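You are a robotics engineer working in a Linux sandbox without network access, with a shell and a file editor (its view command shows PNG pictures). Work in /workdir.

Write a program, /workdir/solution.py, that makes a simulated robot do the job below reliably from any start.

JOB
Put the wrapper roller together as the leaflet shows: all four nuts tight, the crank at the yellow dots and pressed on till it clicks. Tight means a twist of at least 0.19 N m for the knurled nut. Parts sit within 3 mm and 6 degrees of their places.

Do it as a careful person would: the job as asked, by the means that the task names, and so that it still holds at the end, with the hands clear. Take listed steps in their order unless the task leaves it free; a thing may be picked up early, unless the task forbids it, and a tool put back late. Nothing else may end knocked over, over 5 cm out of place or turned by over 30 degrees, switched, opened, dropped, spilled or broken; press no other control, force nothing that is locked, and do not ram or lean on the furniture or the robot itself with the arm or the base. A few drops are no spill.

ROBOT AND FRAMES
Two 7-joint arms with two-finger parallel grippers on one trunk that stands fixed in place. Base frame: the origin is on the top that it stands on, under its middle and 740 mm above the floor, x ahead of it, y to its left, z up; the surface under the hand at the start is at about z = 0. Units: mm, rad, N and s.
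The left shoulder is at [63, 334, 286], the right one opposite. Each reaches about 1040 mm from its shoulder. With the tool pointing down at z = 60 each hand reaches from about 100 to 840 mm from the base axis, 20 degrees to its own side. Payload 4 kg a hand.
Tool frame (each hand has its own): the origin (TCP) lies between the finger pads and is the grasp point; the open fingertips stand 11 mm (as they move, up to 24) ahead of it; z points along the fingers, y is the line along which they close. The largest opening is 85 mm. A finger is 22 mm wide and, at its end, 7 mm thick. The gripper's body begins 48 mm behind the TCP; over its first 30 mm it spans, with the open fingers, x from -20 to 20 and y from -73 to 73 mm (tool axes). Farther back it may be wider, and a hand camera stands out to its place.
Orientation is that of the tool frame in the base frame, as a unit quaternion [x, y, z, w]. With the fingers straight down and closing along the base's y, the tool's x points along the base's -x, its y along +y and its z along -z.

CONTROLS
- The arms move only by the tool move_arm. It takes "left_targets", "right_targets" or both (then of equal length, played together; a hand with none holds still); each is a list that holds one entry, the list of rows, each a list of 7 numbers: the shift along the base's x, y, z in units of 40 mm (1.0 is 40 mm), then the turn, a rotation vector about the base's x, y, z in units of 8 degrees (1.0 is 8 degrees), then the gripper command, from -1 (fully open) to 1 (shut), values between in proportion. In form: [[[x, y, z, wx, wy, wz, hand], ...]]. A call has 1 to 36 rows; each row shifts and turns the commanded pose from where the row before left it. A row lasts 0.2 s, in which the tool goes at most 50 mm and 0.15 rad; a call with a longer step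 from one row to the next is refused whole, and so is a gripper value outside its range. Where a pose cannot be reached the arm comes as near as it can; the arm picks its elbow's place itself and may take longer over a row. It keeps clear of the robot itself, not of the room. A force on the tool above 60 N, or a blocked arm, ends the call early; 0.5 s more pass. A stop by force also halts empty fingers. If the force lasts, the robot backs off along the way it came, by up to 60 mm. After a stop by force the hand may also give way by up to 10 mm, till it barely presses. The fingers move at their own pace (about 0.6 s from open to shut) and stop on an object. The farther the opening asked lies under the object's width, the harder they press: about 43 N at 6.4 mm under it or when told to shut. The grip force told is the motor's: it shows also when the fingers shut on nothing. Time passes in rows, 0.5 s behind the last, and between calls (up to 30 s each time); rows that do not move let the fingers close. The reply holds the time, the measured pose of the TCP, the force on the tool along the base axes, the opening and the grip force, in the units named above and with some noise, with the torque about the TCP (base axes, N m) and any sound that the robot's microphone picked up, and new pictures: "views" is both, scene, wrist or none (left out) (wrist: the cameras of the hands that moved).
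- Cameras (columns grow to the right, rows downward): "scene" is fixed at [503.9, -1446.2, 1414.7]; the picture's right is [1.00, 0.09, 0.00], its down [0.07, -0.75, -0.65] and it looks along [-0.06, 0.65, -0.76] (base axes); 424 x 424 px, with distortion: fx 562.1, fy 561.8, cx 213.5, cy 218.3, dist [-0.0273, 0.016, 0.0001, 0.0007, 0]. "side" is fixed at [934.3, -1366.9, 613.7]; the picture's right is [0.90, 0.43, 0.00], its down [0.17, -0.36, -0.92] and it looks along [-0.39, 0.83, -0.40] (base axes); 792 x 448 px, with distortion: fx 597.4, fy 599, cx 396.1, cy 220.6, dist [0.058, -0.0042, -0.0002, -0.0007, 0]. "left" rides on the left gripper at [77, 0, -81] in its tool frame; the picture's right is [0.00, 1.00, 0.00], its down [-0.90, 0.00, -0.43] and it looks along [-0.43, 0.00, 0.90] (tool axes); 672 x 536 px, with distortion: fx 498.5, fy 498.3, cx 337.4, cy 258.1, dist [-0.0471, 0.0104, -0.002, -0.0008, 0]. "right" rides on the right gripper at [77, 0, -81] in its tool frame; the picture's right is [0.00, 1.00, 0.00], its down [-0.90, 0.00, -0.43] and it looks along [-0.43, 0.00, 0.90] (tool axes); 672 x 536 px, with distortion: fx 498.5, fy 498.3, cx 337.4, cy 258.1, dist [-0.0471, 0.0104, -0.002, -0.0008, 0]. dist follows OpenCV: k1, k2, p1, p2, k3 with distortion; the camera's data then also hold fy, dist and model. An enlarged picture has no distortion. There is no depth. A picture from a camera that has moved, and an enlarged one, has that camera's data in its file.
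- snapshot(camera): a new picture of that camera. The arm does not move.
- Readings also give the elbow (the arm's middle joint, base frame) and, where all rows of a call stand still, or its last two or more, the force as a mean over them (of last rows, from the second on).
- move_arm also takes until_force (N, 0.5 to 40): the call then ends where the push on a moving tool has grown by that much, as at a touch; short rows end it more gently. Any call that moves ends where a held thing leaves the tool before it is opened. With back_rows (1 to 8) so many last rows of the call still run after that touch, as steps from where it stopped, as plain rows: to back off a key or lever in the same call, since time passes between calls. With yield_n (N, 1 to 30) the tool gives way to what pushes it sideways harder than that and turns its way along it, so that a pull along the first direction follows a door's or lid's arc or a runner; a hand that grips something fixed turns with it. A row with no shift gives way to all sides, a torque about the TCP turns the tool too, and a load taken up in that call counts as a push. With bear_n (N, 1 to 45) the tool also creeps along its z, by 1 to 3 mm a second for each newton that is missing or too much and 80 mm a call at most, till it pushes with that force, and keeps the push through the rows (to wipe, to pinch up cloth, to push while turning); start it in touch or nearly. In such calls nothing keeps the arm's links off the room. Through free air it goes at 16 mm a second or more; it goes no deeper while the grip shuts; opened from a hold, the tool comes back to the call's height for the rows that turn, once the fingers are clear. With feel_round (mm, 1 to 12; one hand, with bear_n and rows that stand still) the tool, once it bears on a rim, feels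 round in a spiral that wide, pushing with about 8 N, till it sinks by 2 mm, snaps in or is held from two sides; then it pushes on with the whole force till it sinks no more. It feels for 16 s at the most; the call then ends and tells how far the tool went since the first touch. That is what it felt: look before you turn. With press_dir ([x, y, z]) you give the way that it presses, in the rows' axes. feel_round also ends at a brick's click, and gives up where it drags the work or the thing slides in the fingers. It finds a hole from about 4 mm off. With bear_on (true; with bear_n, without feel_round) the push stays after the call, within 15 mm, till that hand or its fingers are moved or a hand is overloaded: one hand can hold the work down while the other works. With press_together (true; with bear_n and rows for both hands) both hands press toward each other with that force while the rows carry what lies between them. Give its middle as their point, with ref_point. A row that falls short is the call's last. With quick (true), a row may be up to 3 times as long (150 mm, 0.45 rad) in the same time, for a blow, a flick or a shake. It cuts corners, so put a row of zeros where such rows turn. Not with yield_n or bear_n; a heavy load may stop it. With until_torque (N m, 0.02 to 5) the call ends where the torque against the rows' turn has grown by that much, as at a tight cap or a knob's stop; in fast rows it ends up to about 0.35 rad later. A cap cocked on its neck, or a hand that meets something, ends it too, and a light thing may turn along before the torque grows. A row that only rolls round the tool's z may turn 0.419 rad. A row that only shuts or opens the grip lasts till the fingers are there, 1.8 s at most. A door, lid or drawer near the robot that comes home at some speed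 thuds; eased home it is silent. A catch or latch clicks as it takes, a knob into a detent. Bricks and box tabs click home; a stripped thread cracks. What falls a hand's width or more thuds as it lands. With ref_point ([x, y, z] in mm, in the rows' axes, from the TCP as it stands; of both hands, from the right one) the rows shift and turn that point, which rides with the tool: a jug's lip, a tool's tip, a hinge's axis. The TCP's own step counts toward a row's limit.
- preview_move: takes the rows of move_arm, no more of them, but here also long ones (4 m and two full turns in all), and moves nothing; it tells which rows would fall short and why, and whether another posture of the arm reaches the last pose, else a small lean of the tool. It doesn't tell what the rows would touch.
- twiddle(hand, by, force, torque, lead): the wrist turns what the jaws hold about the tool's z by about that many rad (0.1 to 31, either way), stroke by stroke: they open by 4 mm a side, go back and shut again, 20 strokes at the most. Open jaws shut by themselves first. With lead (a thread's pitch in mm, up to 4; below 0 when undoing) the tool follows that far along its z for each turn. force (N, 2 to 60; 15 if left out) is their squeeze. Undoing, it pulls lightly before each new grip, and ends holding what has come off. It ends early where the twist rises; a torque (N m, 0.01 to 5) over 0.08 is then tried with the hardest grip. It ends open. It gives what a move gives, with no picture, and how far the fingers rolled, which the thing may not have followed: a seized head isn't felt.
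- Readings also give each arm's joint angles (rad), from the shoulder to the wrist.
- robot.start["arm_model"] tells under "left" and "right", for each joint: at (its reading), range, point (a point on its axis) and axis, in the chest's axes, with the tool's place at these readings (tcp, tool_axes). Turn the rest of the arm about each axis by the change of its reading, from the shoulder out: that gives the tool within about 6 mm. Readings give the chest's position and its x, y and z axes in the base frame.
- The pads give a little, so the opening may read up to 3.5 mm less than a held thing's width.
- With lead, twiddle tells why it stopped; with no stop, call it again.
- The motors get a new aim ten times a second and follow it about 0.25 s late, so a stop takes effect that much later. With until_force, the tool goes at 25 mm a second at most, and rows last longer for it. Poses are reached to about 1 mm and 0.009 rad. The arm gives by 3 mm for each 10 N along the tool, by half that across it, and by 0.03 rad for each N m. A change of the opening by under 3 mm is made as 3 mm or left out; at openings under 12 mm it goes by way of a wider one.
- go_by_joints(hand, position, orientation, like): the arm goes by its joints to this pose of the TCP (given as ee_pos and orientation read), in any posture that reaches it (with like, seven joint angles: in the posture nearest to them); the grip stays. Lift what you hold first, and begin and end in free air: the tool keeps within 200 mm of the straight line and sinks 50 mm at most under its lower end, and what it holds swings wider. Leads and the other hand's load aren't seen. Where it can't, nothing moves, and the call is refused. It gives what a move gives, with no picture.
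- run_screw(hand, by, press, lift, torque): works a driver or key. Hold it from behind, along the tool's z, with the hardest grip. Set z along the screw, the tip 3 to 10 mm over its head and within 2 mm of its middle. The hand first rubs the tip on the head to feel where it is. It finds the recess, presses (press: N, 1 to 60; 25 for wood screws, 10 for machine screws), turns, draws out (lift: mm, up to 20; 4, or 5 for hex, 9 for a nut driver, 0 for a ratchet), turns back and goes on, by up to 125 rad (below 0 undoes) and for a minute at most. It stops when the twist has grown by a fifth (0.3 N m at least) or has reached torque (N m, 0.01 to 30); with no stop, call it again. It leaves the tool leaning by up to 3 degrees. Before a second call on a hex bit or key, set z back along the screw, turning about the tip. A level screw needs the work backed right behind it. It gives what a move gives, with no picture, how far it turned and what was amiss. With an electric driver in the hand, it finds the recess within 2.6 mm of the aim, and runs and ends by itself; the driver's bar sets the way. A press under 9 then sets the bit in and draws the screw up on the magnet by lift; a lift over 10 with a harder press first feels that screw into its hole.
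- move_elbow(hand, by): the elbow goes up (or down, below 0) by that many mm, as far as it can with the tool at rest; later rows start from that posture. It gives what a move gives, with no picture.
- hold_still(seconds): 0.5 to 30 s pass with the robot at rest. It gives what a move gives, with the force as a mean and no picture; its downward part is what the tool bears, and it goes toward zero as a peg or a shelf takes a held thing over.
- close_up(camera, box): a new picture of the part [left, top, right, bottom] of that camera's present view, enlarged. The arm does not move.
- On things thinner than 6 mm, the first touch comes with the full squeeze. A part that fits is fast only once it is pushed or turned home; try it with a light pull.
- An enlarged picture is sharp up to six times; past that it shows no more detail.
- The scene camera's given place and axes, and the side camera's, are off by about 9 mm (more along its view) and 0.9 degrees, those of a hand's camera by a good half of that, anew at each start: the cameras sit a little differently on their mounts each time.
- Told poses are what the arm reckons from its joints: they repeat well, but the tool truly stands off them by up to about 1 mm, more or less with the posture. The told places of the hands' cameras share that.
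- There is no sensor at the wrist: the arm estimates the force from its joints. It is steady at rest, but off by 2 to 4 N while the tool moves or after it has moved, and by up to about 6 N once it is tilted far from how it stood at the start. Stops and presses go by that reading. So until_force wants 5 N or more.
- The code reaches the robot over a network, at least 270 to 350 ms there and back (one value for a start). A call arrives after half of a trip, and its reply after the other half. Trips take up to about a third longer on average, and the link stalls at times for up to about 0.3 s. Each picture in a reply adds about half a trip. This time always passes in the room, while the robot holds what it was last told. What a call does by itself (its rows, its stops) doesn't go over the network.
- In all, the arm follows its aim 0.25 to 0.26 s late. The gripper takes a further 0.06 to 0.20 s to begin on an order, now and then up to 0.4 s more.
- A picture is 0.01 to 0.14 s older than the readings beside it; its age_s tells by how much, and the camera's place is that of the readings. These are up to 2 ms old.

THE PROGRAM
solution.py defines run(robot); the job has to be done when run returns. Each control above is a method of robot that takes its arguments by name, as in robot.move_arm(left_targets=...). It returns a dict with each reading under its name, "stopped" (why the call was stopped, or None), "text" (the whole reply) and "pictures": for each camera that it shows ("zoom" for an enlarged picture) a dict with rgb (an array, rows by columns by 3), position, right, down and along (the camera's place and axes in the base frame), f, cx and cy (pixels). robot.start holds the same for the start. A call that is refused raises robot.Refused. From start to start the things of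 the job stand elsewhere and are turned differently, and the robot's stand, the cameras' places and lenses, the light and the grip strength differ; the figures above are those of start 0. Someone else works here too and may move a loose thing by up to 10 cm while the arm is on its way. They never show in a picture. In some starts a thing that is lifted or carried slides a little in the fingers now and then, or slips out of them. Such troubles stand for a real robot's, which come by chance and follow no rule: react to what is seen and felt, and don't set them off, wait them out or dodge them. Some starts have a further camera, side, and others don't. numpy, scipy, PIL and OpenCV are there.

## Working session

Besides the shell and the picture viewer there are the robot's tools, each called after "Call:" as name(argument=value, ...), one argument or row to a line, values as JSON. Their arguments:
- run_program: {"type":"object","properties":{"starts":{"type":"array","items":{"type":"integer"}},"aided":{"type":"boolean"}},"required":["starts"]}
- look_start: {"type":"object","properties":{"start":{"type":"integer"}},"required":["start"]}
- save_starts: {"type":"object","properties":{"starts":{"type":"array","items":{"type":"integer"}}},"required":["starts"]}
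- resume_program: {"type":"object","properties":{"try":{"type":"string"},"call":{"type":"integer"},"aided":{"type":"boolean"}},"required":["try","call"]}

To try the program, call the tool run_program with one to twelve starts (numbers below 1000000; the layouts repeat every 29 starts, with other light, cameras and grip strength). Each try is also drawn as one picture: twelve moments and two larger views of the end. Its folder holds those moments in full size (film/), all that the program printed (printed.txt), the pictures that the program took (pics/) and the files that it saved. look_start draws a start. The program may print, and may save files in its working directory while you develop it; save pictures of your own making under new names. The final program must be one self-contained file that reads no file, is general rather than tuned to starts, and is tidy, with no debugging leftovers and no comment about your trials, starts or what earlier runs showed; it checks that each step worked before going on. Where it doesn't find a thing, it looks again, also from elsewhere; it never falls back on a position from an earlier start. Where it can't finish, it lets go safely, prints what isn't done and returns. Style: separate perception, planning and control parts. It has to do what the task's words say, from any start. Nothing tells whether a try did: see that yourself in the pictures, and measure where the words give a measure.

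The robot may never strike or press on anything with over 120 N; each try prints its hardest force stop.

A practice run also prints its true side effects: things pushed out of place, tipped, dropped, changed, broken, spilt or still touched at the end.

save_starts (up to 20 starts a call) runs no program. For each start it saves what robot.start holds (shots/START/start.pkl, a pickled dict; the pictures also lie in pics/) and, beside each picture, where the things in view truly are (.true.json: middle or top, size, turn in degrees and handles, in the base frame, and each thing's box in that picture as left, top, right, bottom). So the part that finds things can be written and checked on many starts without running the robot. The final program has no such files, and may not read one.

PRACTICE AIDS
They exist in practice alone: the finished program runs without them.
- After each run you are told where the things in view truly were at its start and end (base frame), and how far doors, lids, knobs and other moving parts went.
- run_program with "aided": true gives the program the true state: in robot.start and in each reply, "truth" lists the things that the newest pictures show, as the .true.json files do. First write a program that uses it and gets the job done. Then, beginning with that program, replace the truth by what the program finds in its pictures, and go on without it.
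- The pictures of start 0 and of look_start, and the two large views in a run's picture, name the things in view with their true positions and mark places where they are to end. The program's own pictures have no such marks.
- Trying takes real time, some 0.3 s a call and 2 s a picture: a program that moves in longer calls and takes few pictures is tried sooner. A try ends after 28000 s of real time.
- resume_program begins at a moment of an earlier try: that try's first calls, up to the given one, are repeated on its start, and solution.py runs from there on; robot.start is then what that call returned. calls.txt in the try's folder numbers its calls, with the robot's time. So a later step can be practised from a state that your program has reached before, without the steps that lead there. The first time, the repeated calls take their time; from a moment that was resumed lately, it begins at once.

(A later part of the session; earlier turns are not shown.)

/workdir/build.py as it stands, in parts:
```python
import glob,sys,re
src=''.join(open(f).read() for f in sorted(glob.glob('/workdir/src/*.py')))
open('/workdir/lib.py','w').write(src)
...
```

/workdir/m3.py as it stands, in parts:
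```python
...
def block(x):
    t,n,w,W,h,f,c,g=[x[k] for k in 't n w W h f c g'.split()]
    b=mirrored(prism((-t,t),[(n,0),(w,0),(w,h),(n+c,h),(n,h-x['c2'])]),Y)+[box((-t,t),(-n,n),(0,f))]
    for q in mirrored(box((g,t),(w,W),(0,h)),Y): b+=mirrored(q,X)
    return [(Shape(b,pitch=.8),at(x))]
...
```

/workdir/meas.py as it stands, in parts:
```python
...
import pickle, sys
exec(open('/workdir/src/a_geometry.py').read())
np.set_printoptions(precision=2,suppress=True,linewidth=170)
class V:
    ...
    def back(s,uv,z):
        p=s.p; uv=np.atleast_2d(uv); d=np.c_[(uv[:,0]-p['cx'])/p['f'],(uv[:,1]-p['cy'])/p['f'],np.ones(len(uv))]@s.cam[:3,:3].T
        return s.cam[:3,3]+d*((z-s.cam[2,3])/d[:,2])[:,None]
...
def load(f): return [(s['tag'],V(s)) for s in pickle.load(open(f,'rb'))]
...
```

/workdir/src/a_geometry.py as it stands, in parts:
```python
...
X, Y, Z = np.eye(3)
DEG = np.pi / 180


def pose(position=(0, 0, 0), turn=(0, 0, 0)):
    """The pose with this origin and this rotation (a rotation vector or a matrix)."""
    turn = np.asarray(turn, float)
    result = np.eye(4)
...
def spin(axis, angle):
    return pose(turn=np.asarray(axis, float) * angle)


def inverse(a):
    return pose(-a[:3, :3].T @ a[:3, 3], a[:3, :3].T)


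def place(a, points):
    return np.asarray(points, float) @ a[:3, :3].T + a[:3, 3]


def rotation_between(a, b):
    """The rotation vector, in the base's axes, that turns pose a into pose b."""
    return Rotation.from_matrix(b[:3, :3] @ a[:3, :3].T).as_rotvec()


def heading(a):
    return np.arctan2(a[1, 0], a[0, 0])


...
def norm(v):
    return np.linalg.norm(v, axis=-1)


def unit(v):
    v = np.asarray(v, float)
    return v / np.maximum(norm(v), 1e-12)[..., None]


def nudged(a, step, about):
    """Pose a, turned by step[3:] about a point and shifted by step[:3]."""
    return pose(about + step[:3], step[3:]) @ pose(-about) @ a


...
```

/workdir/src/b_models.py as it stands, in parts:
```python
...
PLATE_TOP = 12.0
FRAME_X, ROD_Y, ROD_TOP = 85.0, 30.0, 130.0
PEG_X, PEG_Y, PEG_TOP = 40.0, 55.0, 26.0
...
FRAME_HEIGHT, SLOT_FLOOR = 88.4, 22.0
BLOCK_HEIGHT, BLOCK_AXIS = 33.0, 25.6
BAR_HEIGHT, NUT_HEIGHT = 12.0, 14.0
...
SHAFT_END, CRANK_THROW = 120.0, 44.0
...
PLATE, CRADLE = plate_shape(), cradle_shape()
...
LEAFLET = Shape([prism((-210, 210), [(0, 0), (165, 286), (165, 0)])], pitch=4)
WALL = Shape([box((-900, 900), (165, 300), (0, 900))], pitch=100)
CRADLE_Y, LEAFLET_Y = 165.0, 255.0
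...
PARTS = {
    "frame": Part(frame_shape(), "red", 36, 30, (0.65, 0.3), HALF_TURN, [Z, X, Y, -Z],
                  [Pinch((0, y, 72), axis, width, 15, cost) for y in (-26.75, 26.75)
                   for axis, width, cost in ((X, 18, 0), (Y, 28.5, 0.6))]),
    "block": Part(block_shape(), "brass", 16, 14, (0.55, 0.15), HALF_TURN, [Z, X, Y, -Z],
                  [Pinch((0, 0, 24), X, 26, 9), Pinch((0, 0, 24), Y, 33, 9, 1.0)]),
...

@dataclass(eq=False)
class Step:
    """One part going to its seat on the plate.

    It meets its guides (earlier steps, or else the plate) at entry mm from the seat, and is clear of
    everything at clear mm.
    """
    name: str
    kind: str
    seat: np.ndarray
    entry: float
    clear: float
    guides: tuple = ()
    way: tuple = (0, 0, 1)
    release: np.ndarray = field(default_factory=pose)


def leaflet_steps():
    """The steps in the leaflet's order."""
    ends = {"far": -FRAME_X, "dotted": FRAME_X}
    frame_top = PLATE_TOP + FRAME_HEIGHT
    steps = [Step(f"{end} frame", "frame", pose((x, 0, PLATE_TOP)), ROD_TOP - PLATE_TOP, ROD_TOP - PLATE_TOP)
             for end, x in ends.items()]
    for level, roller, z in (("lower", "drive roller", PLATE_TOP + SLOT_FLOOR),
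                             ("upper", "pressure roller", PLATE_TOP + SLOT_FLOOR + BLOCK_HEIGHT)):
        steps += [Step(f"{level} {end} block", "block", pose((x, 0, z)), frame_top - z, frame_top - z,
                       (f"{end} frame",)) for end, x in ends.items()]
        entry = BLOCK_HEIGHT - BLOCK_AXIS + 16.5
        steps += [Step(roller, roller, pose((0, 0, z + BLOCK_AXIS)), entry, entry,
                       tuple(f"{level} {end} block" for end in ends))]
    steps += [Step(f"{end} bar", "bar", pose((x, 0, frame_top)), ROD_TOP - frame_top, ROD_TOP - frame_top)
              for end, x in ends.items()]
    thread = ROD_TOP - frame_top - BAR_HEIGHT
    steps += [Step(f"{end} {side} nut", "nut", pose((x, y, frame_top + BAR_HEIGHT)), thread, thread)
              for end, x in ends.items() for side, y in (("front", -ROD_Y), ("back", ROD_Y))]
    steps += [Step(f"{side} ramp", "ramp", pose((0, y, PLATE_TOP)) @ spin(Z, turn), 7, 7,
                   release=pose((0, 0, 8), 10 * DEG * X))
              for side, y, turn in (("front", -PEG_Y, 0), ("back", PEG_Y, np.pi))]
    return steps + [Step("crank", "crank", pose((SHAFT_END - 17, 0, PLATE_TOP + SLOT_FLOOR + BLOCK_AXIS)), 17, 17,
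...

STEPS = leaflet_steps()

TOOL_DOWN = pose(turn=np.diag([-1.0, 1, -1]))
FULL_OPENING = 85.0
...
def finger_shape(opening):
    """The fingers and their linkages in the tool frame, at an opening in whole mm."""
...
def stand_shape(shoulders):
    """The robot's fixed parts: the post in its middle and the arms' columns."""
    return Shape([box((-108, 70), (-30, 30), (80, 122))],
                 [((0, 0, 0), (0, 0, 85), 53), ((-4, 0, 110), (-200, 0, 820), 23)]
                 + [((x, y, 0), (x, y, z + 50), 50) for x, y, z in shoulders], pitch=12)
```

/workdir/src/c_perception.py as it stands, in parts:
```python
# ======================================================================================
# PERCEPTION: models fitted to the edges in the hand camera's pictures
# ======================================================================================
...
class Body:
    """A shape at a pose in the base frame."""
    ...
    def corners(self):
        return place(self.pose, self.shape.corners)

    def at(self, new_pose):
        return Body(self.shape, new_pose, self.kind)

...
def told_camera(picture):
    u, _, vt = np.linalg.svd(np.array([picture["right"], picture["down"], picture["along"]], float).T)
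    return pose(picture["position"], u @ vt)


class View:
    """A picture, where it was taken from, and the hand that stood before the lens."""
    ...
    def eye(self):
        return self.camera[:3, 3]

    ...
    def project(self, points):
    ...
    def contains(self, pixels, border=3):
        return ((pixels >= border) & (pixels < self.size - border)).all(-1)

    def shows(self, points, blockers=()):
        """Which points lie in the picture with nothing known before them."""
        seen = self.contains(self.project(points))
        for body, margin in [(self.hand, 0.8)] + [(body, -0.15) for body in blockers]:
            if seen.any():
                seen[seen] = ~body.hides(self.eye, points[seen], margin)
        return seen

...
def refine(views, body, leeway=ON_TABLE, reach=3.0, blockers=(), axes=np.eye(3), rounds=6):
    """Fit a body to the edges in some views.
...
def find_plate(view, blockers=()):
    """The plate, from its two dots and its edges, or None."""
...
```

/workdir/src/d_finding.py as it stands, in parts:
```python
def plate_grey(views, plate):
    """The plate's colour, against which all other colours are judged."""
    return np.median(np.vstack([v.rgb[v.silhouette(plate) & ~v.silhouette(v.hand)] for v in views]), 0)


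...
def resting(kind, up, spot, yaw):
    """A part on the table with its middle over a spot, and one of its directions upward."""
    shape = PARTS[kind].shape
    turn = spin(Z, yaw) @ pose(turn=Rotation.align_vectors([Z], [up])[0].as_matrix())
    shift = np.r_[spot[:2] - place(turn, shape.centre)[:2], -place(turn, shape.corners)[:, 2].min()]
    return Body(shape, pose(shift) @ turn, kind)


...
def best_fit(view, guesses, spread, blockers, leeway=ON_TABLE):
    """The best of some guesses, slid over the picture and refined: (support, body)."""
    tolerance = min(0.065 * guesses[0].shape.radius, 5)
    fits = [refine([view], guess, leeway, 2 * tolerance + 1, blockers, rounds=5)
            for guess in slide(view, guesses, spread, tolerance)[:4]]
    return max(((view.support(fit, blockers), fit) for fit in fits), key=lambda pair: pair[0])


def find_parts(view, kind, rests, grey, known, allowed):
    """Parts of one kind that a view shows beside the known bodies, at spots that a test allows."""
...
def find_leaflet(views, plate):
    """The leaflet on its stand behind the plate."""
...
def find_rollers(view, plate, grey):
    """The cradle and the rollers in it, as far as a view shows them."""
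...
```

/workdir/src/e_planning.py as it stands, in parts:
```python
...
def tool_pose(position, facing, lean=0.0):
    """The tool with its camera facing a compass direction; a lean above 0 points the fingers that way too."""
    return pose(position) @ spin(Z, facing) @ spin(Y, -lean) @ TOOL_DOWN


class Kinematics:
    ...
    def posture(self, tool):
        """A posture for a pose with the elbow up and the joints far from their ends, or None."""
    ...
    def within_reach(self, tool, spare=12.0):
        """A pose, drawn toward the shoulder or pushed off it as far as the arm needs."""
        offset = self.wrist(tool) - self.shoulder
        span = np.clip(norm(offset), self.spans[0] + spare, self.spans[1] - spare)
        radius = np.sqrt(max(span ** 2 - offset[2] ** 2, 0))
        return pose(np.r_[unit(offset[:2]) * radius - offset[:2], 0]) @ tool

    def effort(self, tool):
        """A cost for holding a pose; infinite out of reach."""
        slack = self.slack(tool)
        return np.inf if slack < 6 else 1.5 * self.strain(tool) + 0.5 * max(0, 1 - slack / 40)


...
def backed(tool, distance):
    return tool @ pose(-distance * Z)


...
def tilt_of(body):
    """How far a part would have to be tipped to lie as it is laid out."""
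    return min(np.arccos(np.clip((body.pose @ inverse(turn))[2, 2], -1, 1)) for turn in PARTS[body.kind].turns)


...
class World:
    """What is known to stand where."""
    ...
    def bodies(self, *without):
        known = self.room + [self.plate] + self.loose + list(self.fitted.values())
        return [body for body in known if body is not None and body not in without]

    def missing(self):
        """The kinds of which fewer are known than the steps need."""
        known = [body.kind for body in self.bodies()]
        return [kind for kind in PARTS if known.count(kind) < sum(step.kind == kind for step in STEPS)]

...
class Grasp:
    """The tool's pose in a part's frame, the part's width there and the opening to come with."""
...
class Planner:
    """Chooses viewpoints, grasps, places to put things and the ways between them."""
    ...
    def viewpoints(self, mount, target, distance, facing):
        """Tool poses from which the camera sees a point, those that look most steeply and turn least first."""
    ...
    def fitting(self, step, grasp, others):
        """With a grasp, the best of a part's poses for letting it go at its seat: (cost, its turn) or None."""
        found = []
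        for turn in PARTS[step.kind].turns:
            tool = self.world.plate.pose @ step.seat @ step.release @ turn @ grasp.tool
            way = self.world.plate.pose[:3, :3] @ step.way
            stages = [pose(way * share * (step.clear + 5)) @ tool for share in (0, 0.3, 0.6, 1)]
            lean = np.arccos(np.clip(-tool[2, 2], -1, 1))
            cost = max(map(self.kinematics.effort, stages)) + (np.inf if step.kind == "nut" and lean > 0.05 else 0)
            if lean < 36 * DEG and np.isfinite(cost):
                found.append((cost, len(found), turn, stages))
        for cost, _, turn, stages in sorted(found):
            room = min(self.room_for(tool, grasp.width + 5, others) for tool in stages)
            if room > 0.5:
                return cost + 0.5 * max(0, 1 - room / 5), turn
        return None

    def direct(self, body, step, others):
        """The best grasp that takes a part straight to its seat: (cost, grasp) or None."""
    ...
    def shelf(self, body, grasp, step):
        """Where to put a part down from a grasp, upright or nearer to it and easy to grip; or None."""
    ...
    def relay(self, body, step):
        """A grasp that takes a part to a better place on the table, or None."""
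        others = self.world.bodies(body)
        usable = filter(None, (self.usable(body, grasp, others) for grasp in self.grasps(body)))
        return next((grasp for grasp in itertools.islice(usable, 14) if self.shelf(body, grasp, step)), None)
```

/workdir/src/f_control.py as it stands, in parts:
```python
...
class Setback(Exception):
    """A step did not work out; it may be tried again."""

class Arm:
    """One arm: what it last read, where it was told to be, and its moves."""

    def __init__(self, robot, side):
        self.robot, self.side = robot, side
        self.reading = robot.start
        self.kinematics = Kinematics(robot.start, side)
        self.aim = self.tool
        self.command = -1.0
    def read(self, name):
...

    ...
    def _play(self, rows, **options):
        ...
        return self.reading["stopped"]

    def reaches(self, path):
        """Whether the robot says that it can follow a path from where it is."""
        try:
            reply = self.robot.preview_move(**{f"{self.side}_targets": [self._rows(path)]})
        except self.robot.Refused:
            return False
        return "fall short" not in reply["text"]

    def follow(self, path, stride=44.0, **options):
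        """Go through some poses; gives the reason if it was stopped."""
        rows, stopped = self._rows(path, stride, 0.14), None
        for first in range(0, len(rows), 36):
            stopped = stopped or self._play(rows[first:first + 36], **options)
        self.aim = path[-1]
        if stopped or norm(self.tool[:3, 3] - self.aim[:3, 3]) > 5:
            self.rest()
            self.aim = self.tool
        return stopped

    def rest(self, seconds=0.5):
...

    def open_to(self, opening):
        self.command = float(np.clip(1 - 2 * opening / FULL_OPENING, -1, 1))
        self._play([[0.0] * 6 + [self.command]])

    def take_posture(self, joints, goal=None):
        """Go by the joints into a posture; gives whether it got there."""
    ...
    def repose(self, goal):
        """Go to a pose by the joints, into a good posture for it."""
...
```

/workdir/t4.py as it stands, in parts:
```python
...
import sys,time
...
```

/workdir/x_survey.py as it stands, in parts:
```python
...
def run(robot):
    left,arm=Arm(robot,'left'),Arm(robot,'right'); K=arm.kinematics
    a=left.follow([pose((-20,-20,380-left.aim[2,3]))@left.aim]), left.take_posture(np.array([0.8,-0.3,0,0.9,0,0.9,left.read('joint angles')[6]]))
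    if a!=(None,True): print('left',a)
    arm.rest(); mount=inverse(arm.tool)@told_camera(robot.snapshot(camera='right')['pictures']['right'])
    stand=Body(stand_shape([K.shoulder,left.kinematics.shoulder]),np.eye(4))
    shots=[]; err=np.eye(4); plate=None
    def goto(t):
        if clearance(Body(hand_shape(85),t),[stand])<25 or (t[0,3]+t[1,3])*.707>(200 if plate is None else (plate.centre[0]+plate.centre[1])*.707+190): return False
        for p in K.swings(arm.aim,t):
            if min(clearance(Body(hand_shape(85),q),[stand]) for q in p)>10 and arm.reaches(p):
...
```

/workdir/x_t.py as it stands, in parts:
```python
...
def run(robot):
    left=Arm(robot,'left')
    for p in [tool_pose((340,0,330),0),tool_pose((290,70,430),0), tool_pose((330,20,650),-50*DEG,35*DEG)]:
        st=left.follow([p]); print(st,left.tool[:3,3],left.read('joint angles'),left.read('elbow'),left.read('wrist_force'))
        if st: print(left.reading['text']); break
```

```bash
cd /workdir
python3 - <<'E'
p='src/b_models.py'; s=open(p).read()
a=s.index('@dataclass(eq=False)\nclass Step'); b=s.index('STEPS = leaflet_steps()')
s=s[:a]+'''@dataclass(eq=False)
class Step:
    """One part going to its seat on the plate.

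    It comes from one way, and meets its guides (earlier steps, or else the plate) at entry mm from
    where it is let go; that is its seat, shifted by the release.
    """
    name: str
    kind: str
    seat: np.ndarray
    entry: float
    guides: tuple = ()
    way: tuple = (0, 0, 1)
    release: np.ndarray = field(default_factory=pose)


def leaflet_steps():
    """The steps in the leaflet's order."""
    ends = {"plain": -FRAME_X, "dotted": FRAME_X}
    frame_top = PLATE_TOP + FRAME_HEIGHT
    steps = [Step(f"{end} frame", "frame", pose((x, 0, PLATE_TOP)), ROD_TOP - PLATE_TOP) for end, x in ends.items()]
    for level, roller, z in (("lower", "drive roller", PLATE_TOP + SLOT_FLOOR),
                             ("upper", "pressure roller", PLATE_TOP + SLOT_FLOOR + BLOCK_HEIGHT)):
        blocks = [Step(f"{level} {end} block", "block", pose((x, 0, z)), frame_top - z, (f"{end} frame",))
                  for end, x in ends.items()]
        steps += blocks + [Step(roller, roller, pose((0, 0, z + BLOCK_AXIS)), BLOCK_HEIGHT - BLOCK_AXIS + 16.5,
                                tuple(block.name for block in blocks))]
    steps += [Step(f"{end} bar", "bar", pose((x, 0, frame_top)), ROD_TOP - frame_top) for end, x in ends.items()]
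    steps += [Step(f"{end} {side} nut", "nut", pose((x, y, frame_top + BAR_HEIGHT)), ROD_TOP - frame_top - BAR_HEIGHT)
              for end, x in ends.items() for side, y in (("front", -ROD_Y), ("back", ROD_Y))]
    steps += [Step(f"{side} ramp", "ramp", pose((0, y, PLATE_TOP)) @ spin(Z, turn), 7,
                   release=pose((0, 0, 8), 10 * DEG * X))
              for side, y, turn in (("front", -PEG_Y, 0), ("back", PEG_Y, np.pi))]
    hub = pose((SHAFT_END - 17, 0, PLATE_TOP + SLOT_FLOOR + BLOCK_AXIS))
    return steps + [Step("crank", "crank", hub, 17, ("drive roller",), (1, 0, 0))]


'''+s[b:]
open(p,'w').write(s)
p='src/e_planning.py'; s=open(p).read()
s=s.replace("step.clear + 5","step.entry + 5")
open(p,'w').write(s)
p='src/f_control.py'; s=open(p).read()
s=s.replace('''    def open_to(self, opening):
        self.command = float(np.clip(1 - 2 * opening / FULL_OPENING, -1, 1))
        self._play([[0.0] * 6 + [self.command]])
''','''    def settle(self, goal):
        """Creep up on a pose nearby until the readings agree with it."""
        self.follow([nudged(self.aim, pose_error(self.tool, goal), self.aim[:3, 3])], 8)
        for _ in range(5):
            self.rest()
            error = pose_error(self.tool, goal)
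            log("   settle", error[:3], error[3:] / DEG)
            if norm(error[:2]) < 0.3 and abs(error[2]) < 0.5 and norm(error[3:]) < 0.25 * DEG:
                break
            self.follow([nudged(self.aim, 0.8 * error, self.aim[:3, 3])], 8)

    def open_to(self, opening):
        self.command = float(np.clip(1 - 2 * opening / FULL_OPENING, -1, 1))
        self._play([[0.0] * 6 + [self.command]])
''')
s=s.replace('''        if stopped or norm''','''        if stopped: log("   stopped", stopped)
        if stopped or norm''')
s=s.replace('''        return "fall short" not in reply["text"]''','''        if "fall short" in reply["text"]: log("   preview", reply["text"][:300])
        return "fall short" not in reply["text"]''')
open(p,'w').write(s)
p='src/a_geometry.py'; s=open(p).read()
s=s.replace('''def heading(a):''','''def pose_error(a, b):
    """The shift and the turn that take pose a to pose b."""
    return np.r_[b[:3, 3] - a[:3, 3], rotation_between(a, b)]


def heading(a):''')
s=s.replace('''DEG = np.pi / 180
''','''DEG = np.pi / 180


def log(*words):
    pass
''')
open(p,'w').write(s)
E
cat > src/g_hand.py <<'E'


class Hand:
    """One arm with its camera, at work on the things of the world."""

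    PARKED = {"left": (0.8, -0.3, 0, 0.9, 0, 0.9), "right": (-0.3, -0.3, 0, 0.9, 0, 0.9)}

    def __init__(self, robot, side, world):
        self.robot, self.side, self.world = robot, side, world
        self.arm = Arm(robot, side)
        self.planner = Planner(self.arm.kinematics, world)
        self.mount = inverse(self.arm.tool) @ told_camera(robot.start["pictures"][side])
        self.mount_error = np.eye(4)
        self.load = None
        self.width = 0.0

    # ---- getting about

    def park(self):
        """Draw the arm up and back, out of the other one's way."""
        arm = self.arm
        arm.follow([arm.kinematics.within_reach(pose((-20, -20, max(380 - arm.aim[2, 3], 0))) @ arm.aim)])
        arm.take_posture(np.r_[self.PARKED[self.side], arm.read("joint angles")[6]])

    def move(self, path, stride=44.0, **options):
        """Follow a path that should be free."""
        stopped = self.arm.follow(path, stride, **options)
        self.check_hold()
        if stopped or norm(self.arm.tool[:3, 3] - path[-1][:3, 3]) > 8:
            raise Setback(f"the {self.side} arm did not get there ({stopped})")

    def travel(self, goal):
        """Go over the top of everything to a pose; gives False, and stays, if there is no way."""
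        arm = self.arm
        routes = self.planner.routes(arm.aim, goal, arm.gap, self.load)
        tried = []
        for route in itertools.islice(routes, 4):
            if arm.reaches(route):
                self.move(route)
                return True
            tried.append(route)
        if tried:
            leave, arrive = (arm.kinematics.within_reach(pose(70 * Z) @ tried[0][index]) for index in (0, -2))
            if arm.kinematics.posture(arrive) is not None and arm.reaches([tried[0][0], leave]):
                self.move([tried[0][0], leave])
                reposed = arm.repose(arrive)
                log("   repose", reposed)
                self.check_hold()
                if reposed and arm.reaches(tried[0][-2:]):
                    self.move(tried[0][-2:])
                    return True
        return False

    def check_hold(self):
        if self.load and self.arm.gap < self.width - 5.5:
            self.load = None
            raise Dropped("the part slipped out of the fingers")

    # ---- looking

    def view(self):
        self.arm.rest()
        self.check_hold()
        picture = self.robot.snapshot(camera=self.side)["pictures"][self.side]
        fingers = Body(finger_shape(round(self.arm.gap)), told_camera(picture) @ inverse(self.mount))
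        return View(picture, self.mount_error, fingers)

    def look_at(self, point, distance, facing=None):
        """A view of a point from about that far, or None if the camera can't get there."""
        facing = heading(self.arm.aim @ TOOL_DOWN) if facing is None else facing
        for tool in itertools.islice(self.planner.viewpoints(self.mount, point, distance, facing), 0, 16, 4):
            if self.travel(tool):
                return self.view()
        return None

    def calibrate(self, plate):
        """Look at the plate from many sides to learn how the camera sits; gives the plate and the views."""
        views = []
        for facing, lean, distance in ((105, -25, 330), (135, 12, 400), (180, -5, 340), (225, 10, 400),
                                       (270, -25, 330), (330, 0, 340)):
            tool = tool_pose((0, 0, 0), heading(plate.pose) + facing * DEG, lean * DEG)
            tool[:3, 3] = place(plate.pose, 45 * Z) - place(tool @ self.mount, distance * Z)
            if self.arm.kinematics.effort(tool) < 1 and self.travel(tool):
                views.append(self.view())
        if len(views) < 3:
            raise Setback("the plate could not be seen from enough sides")
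        self.mount_error, plate = calibrate(views, plate)
        supports = [view.support(plate) for view in views]
        log("calibrated", self.mount_error[:3, 3], np.round(supports, 2), plate.pose[:3, 3])
        if np.median(supports) < 0.55:
            raise Setback("the views of the plate do not agree")
        return plate, views

    # ---- picking up and putting down

    def pick(self, body, grasp):
        """Grip a loose part and lift it."""
        arm, world = self.arm, self.world
        arm.open_to(grasp.opening)
        if not self.travel(arm.kinematics.within_reach(backed(body.pose @ grasp.tool, 65), 6)):
            raise Setback(f"there is no way to the {body.kind}")
        view = self.view()
        seen = sighted(view, body, world.bodies(body))
        world.loose.remove(body)
        if seen is None:
            raise Moved(body)
        world.loose.append(seen)
        log("  pick", body.kind, seen.centre, "off", seen.centre - body.centre, rotation_between(body.pose, seen.pose)[2] / DEG,
            "support", round(view.support(seen, world.bodies(seen)), 2), "lean", round(np.arccos(-arm.tool[2, 2]) / DEG))
        if norm(seen.corners - body.corners).max() > 6:
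            raise Setback(f"the {body.kind} lies otherwise than thought")
        offset = arm.tool[:3, 3] - view.hand.pose[:3, 3]
        tool = pose(offset) @ seen.pose @ grasp.tool
        retreat = [backed(tool, distance) for distance in (30, 65)]
        if not arm.reaches([retreat[0], tool]):
            raise Setback(f"the arm does not reach the {body.kind}")
        stopped = arm.follow([backed(tool, 45)], 10, until_force=8) or arm.follow([tool], 5, until_force=8)
        if not stopped:
            arm.settle(tool)
            arm.open_to(grasp.width - 9)
            log("  gap", arm.gap, arm.read("gripper_force"), arm.read("wrist_force"))
        if stopped or not grasp.width - 4.5 < arm.gap < grasp.width + 2.5:
            arm.open_to(grasp.opening)
            arm.follow(retreat[1:], 20)
            world.loose.remove(seen)
            raise Moved(seen)
        world.loose.remove(seen)
        self.load, self.width = seen.at(inverse(grasp.tool)), grasp.width
        self.move([pose(6 * Z) @ tool], 4)
        self.move([arm.kinematics.within_reach(pose(6 * Z) @ pose_, 6) for pose_ in retreat], 15)

    def inspect_load(self, view):
        """Measure how the held part sits in the fingers."""
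        tool = view.hand.pose
        held = held_pose(view, self.load.at(tool @ self.load.pose), self.world.bodies())
        change = pose_error(self.load.pose, inverse(tool) @ held.pose)
        log("  load", change[:3], change[3:] / DEG, round(view.support(held, self.world.bodies()), 2), self.arm.gap)
        self.load = held.at(inverse(tool) @ held.pose)
        return held

    def let_go(self, play):
        """Open the fingers a little and draw them back."""
        arm = self.arm
        self.load = None
        arm.open_to(self.width + play)
        arm.follow([backed(arm.aim, 40)], 8, until_force=15)

    def put_down(self, put):
        """Set the held part on the table."""
        arm = self.arm
        if not self.travel(backed(put.pose @ inverse(self.load.pose), 45)):
            raise Setback("there is no way to a free spot")
        self.inspect_load(self.view())
        tool = put.pose @ inverse(self.load.pose)
        self.move([pose(8 * Z) @ tool], 10)
        arm.follow([pose(-2 * Z) @ tool], 1.5, until_force=5)
        self.let_go(18)
        self.world.loose.append(put)

    # ---- fitting

    def line_up(self, step, turn, distance):
        """Bring the held part in line with its seat, that far off; gives the tool's pose for letting it go."""
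        arm = self.arm
        for _ in range(4):
            view = self.view()
            held = self.inspect_load(view)
            seat = seat_in_view(view, self.world, step, held)
            goal = pose(arm.tool[:3, 3] - view.hand.pose[:3, 3]) @ seat @ step.release @ turn @ inverse(self.load.pose)
            way = seat[:3, :3] @ (inverse(step.seat)[:3, :3] @ step.way)
            error = pose_error(arm.tool, pose(distance * way) @ goal)
            aside = error[:3] - way * (error[:3] @ way)
            log("  line up", error[:3], error[3:] / DEG)
            if norm(aside) < 0.35 and norm(error[:3]) < 1.5 and norm(error[3:]) < 0.4 * DEG:
                break
            if error[:3] @ way < -8:
                arm.settle(pose(aside - error[:3] + distance * way) @ goal)
                self.move([pose(way * (error[:3] @ way)) @ arm.aim], 5, until_force=8)
            else:
                arm.settle(pose(distance * way) @ goal)
        return goal, way

    def push(self, goal, way, stages, force):
        """Go straight toward a goal in stages of (distance left, stride); gives the distance left at the end."""
        arm = self.arm
        for left, stride in stages:
            step = left - (arm.tool[:3, 3] - goal[:3, 3]) @ way
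            if step < 0 and arm.follow([pose(step * way) @ arm.aim], stride, until_force=force):
                break
        arm.rest()
        self.check_hold()
        error = pose_error(goal, arm.tool)
        log("  pushed", error[:3], error[3:] / DEG, arm.read("wrist_force"), arm.read("torque"))
        return error[:3] @ way

    def present(self, step):
        """Carry the held part to its seat; gives the turn with which it goes in."""
        world = self.world
        fit = self.planner.fitting(step, Grasp(inverse(self.load.pose), self.width, self.width, 0), world.bodies())
        if fit is None:
            raise Setback(f"the {step.kind} can't go in as it is held")
        way = world.plate.pose[:3, :3] @ step.way
        there = pose((step.entry + 12) * way) @ world.plate.pose @ step.seat @ step.release @ fit[1]
        there = pose(max(ROD_TOP + 12 - self.load.at(there).corners[:, 2].min(), 0) * Z) @ there
        if not self.travel(there @ inverse(self.load.pose)):
            raise Setback(f"there is no way to the place of the {step.name}")
        return fit[1]

    def insert(self, step):
        """Lower the held part into its seat and let it go."""
        turn = self.present(step)
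        for attempt in range(4):
            goal, way = self.line_up(step, turn, step.entry + 4)
            left = self.push(goal, way, [(step.entry - 6, 1.5), (5, 5), (-3, 1.5)], 7)
            if left < 1.5:
                self.let_go(8)
                self.world.fitted[step.name] = Body(PARTS[step.kind].shape, self.world.plate.pose @ step.seat @ turn, step.kind)
                return
            self.move([pose((step.entry + 4 - left) * way) @ self.arm.aim], 5)
        raise Setback(f"the {step.name} does not go in")
E
cat >> src/d_finding.py <<'E'


def sighted(view, body, blockers):
    """A loose part where a view shows it, near where it was thought to be; None if it is not there."""
    for guesses, spread in (([body], 0), ([body.at(nudged(body.pose, np.r_[np.zeros(5), a * DEG], body.centre))
                                           for a in range(-15, 16, 5)], 12)):
        support, seen = best_fit(view, guesses, spread, blockers)
        if support > 0.7 * PARTS[body.kind].proof[0]:
            return seen
    return None


def held_pose(view, expected, blockers):
    """A held part as a view shows it. It can slide and swing between the pads, but hardly across them."""
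    return refine([view], expected, np.array([4, 0.7, 4, 0.012, 0.08, 0.012]), 2.5, blockers, view.hand.pose[:3, :3], 8)


def seat_in_view(view, world, step, held):
    """A step's seat as this view shows its guides."""
    blockers = world.bodies() + [held]
    plate = refine([view], world.plate, np.array([1, 1, 0.7, 0.002, 0.002, 0.004]), 1.5,
                   [body for body in blockers if body is not world.plate])
    shift = plate.pose @ inverse(world.plate.pose)
    errors = []
    for name in step.guides:
        known = world.fitted[name]
        guide = refine([view], known.at(shift @ known.pose), np.array([1, 1, 0.3, 0.005, 0.005, 0.02]), 1.5,
                       [body for body in blockers if body is not known])
        errors.append(place(inverse(plate.pose), guide.pose[:3, 3]) - next(s for s in STEPS if s.name == name).seat[:3, 3])
        log("   guide", errors[-1], rotation_between(known.pose, guide.pose) / DEG, round(view.support(guide, [b for b in blockers if b is not known]), 2))
    log("   plate", plate.pose[:3, 3] - world.plate.pose[:3, 3], rotation_between(world.plate.pose, plate.pose) / DEG,
        round(view.support(plate, [b for b in blockers if b is not world.plate]), 2))
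    return plate.pose @ pose(np.mean(errors, 0) * (1, 1, 0) if errors else np.zeros(3)) @ step.seat
E
python3 - <<'E'
p='/workdir/src/f_control.py'; s=open(p).read()
s=s.replace('''class Arm:''','''class Dropped(Setback):
    """The held part has left the fingers."""


class Moved(Setback):
    """A loose part is not where it was seen."""

    def __init__(self, body):
        super().__init__(f"the {body.kind} is not where it was")
        self.spot = body.centre * (1, 1, 0)


class Arm:''')
open(p,'w').write(s)
E
cat > src/h_job.py <<'E'


class Job:
    """The whole assembly."""

    def __init__(self, robot):
        self.world = World([])
        self.right, self.left = (Hand(robot, side, self.world) for side in ("right", "left"))
        shoulders = [hand.arm.kinematics.shoulder for hand in (self.right, self.left)]
        self.world.room.append(Body(stand_shape(shoulders), np.eye(4), "stand"))
        self.hand = self.right
        self.grey = None

    def find_workplace(self):
        """Find the plate, calibrate the camera on it, and find what stands behind it."""
        hand, world = self.hand, self.world
        for spot in ((380, -300, 0), (300, -220, 0), (330, -380, 0), (420, -220, 0), (250, -300, 0), (450, -400, 0)):
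            view = hand.look_at(np.array(spot, float), 470, 90 * DEG)
            plate = view and find_plate(view, world.room)
            if plate:
                break
        else:
            raise Setback("the plate was not found")
        world.plate, views = hand.calibrate(plate)
        self.grey = plate_grey(views, world.plate)
        wall = Body(WALL, world.plate.pose @ pose(LEAFLET_Y * Y), "wall")
        world.room.append(wall)
        for facing in (105, 60, 150):
            view = hand.look_at(place(world.plate.pose, (0, CRADLE_Y, 40)), 400, heading(world.plate.pose) + facing * DEG)
            found = find_rollers(view, world.plate, self.grey) if view else []
            views += [view] if view else []
            if len(found) == 3:
                break
        else:
            raise Setback("the rollers were not found")
        world.room += [found[0], find_leaflet(views, world.plate)]
        world.loose += found[1:]
        return views

    def notice(self, view, all_rests=False):
        """Add the missing parts that a view shows."""
        world = self.world
        for kind in ("frame", "ramp", "block", "bar", "crank", "nut"):
            if kind in world.missing():
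                rests = [up for up in PARTS[kind].rests if all_rests or tilt_of(resting(kind, up, np.zeros(3), 0)) < 0.1]
                world.loose += find_parts(view, kind, rests, self.grey, world.bodies(), world.on_bench)

    def survey(self, centre, radius, views=(), all_rests=False):
        """Look over the table about a point until no part is missing."""
        world = self.world
        spots = world.spots(30)
        spots = spots[norm((spots - centre)[:, :2]) < radius]
        views = list(views)
        for _ in range(20):
            for view in views:
                self.notice(view, all_rests)
            for view in views:
                spots = spots[~covered(view, spots, world.bodies())]
            spots = spots[np.min([body.distance(spots + 5 * Z) for body in world.bodies()], 0) > 8]
            log("survey", len(spots), world.missing())
            if not world.missing() or not len(spots):
                return
            weights = np.exp(-2 * (norm(spots - centre) / radius) ** 2)
            target = spots[np.argmax((norm(spots[:, None] - spots) < 150) @ weights)]
            views = list(filter(None, [self.hand.look_at(target, 430)]))
            spots = spots[norm(spots - target) > (45 if views else 100)]

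    def attempt(self, step):
        """Fetch a part for a step and fit it, or else move one to where it can be fetched better."""
        world, hand = self.world, self.hand
        parts = [body for body in world.loose if body.kind == step.kind]
        plans = [(*plan, body) for body in parts for plan in [hand.planner.direct(body, step, world.bodies(body))] if plan]
        if plans:
            _, grasp, body = min(plans, key=lambda plan: plan[0])
            hand.pick(body, grasp)
            hand.insert(step)
            return
        for body in parts:
            grasp = hand.planner.relay(body, step)
            if grasp:
                put = hand.planner.shelf(body, grasp, step)
                hand.pick(body, grasp)
                hand.put_down(put)
                return
        raise Setback(f"no {step.kind} can be gripped")

    def prepare(self):
        self.left.park()
        views = self.find_workplace()
        self.survey(self.world.plate.centre * (1, 1, 0), 620, views)

    def do(self, step):
        for _ in range(6):
            try:
                self.attempt(step)
            except Moved as moved:
                log("MOVED", moved)
                self.survey(moved.spot, 160)
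            if step.name in self.world.fitted:
                return
        raise Setback(f"the {step.name} could not be fitted")
E
cat >> src/d_finding.py <<'E'


def covered(view, spots, blockers):
    """On which spots of the table a view would have shown a part."""
    inside = view.contains(view.project(spots), 45) & (unit(view.eye - spots)[:, 2] > 0.65)
    for offset in (0 * Z, (20, 0, 5), (-20, 0, 5), (0, 20, 5), (0, -20, 5)):
        inside &= view.shows(spots + offset + Z, blockers if offset[2] == 0 else ())
    return inside
E
cat > x_dev.py <<'E'
import pickle,time,json,os,sys,traceback
np.set_printoptions(precision=2,suppress=True,linewidth=200)
CFG=json.load(open('/workdir/cfg.json'))
_log=open('log.txt','w')
def log(*w):
    print(*[round(float(x),2) if isinstance(x,(float,np.floating)) else x for x in w],file=_log,flush=True)
class Counted:
    def __init__(s,robot,n=0):
        s.r,s.n,s.start,s.Refused=robot,n,robot.start,robot.Refused; s.last=robot.start
    def __getattr__(s,name):
        f=getattr(s.r,name)
        def call(**k):
            s.n+=1
            r=f(**k)
            if 'time_s' in r: s.last=r
            return r
        return call
SH={'stand':None,'plate':PLATE,'cradle':CRADLE,'leaflet':LEAFLET,'wall':WALL,**{k:p.shape for k,p in PARTS.items()}}
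def enc(b): return b and (b.kind,b.pose)
def dec(e): return e and Body(SH[e[0]],e[1],e[0])
def save(job,robot,tag):
    w=job.world
    d=dict(n=robot.n,room=[enc(b) for b in w.room[1:]],plate=enc(w.plate),loose=[enc(b) for b in w.loose],fitted={k:enc(b) for k,b in w.fitted.items()},grey=job.grey,side=job.hand.side,
      hands={h.side:dict(err=h.mount_error,load=enc(h.load),width=h.width,aim=h.arm.aim,command=h.arm.command,reading={k:v for k,v in robot.last.items() if k!='pictures'}) for h in (job.left,job.right)},start=robot.start)
    pickle.dump(d,open(f'ck_{tag}.pkl','wb')); log('== CHECKPOINT',tag,'call',robot.n,'t',robot.last['time_s'],'real',round(time.time()-T0))
def restore(robot,path):
    d=pickle.load(open(path,'rb')); robot.start=d['start']; robot.n=d['n']; job=Job(robot); w=job.world
    w.room+=[dec(e) for e in d['room']]; w.plate=dec(d['plate']); w.loose+=[dec(e) for e in d['loose']]; w.fitted.update({k:dec(e) for k,e in d['fitted'].items()}); job.grey=d['grey']
    for h in (job.left,job.right):
        e=d['hands'][h.side]; h.mount_error,h.load,h.width=e['err'],dec(e['load']),e['width']; h.arm.aim,h.arm.command,h.arm.reading=e['aim'],e['command'],e['reading']; robot.last=e['reading']
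        if h.side==d['side']: job.hand=h
    return job
T0=time.time()
def run(robot):
    robot=Counted(robot)
    try:
        if CFG.get('resume'): job=restore(robot,'/workdir/runs/'+CFG['resume'])
        else: job=Job(robot); job.prepare(); save(job,robot,'0')
        for i,step in enumerate(STEPS[:CFG.get('steps',99)]):
            if step.name not in job.world.fitted:
                log('STEP',step.name); job.do(step); save(job,robot,str(i+1))
        if CFG.get('extra'): exec(open('/workdir/'+CFG['extra']).read(),dict(globals(),job=job,robot=robot))
    except Exception as e:
        log(traceback.format_exc()[-900:]); print('FAILED',repr(e))
E
echo '{"steps":4}' > cfg.json; python3 build.py x_dev.py; python3 -c "import lib"
```

```text
(no output)
```

Call:
run_program(
  starts=[10],
)

```text
start 10: the program ran to its end; ended at 378 s after 210 calls; force stops 0; side effects: wr frame0 is still touched; picture: runs/014_start10/film.png
truly, at the start (base frame, mm): side frame middle [229.0, -301.0, 44.0], turned -40.0 degrees; bridge bar middle [54.0, -429.0, 6.0], turned -35.0 degrees; bearing block middle [320.0, -210.0, 17.0], turned 151.0 degrees; bearing block middle [219.0, -142.0, 17.0], turned -30.0 degrees; dough ramp middle [196.0, -488.0, 29.0], turned 100.0 degrees; side frame middle [389.0, -537.0, 44.0], turned -46.0 degrees; bridge bar middle [525.0, -577.0, 6.0], turned 35.0 degrees; bearing block middle [611.0, -420.0, 17.0], turned 77.0 degrees; bearing block middle [355.0, -729.0, 17.0], turned -9.0 degrees; dough ramp middle [527.0, -486.0, 29.0], turned -37.0 degrees; drive roller middle [449.0, -298.0, 29.0], turned 44.0 degrees; pressure roller middle [492.0, -242.0, 29.0], turned 44.0 degrees; knurled nut middle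 [231.0, -214.0, 7.0], turned 115.0 degrees; knurled nut middle [505.0, -623.0, 7.0], turned -29.0 degrees; knurled nut middle [599.0, -612.0, 7.0], turned -148.0 degrees; crank middle [720.0, -491.0, 10.0], turned 36.0 degrees
truly, at the end (base frame, mm): side frame middle [417.0, -446.0, 179.0], turned 135.0 degrees; bridge bar middle [54.0, -429.0, 6.0], turned -35.0 degrees; bearing block middle [320.0, -210.0, 17.0], turned 151.0 degrees; bearing block middle [219.0, -142.0, 17.0], turned -30.0 degrees; dough ramp middle [196.0, -488.0, 29.0], turned 100.0 degrees; side frame middle [298.0, -325.0, 58.0], turned 135.0 degrees; bridge bar middle [525.0, -577.0, 6.0], turned 35.0 degrees; bearing block middle [611.0, -420.0, 17.0], turned 77.0 degrees; bearing block middle [355.0, -729.0, 17.0], turned -9.0 degrees; dough ramp middle [527.0, -486.0, 29.0], turned -37.0 degrees; drive roller middle [449.0, -298.0, 29.0], turned 44.0 degrees; pressure roller middle [492.0, -242.0, 29.0], turned 44.0 degrees; knurled nut middle [170.0, -247.0, 7.0], turned 67.0 degrees; knurled nut middle [231.0, -214.0, 7.0], turned 115.0 degrees; knurled nut middle [505.0, -623.0, 7.0], turned -29.0 degrees; knurled nut middle [599.0, -612.0, 7.0], turned -148.0 degrees
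FAILED Setback('the dotted frame does not go in')
```

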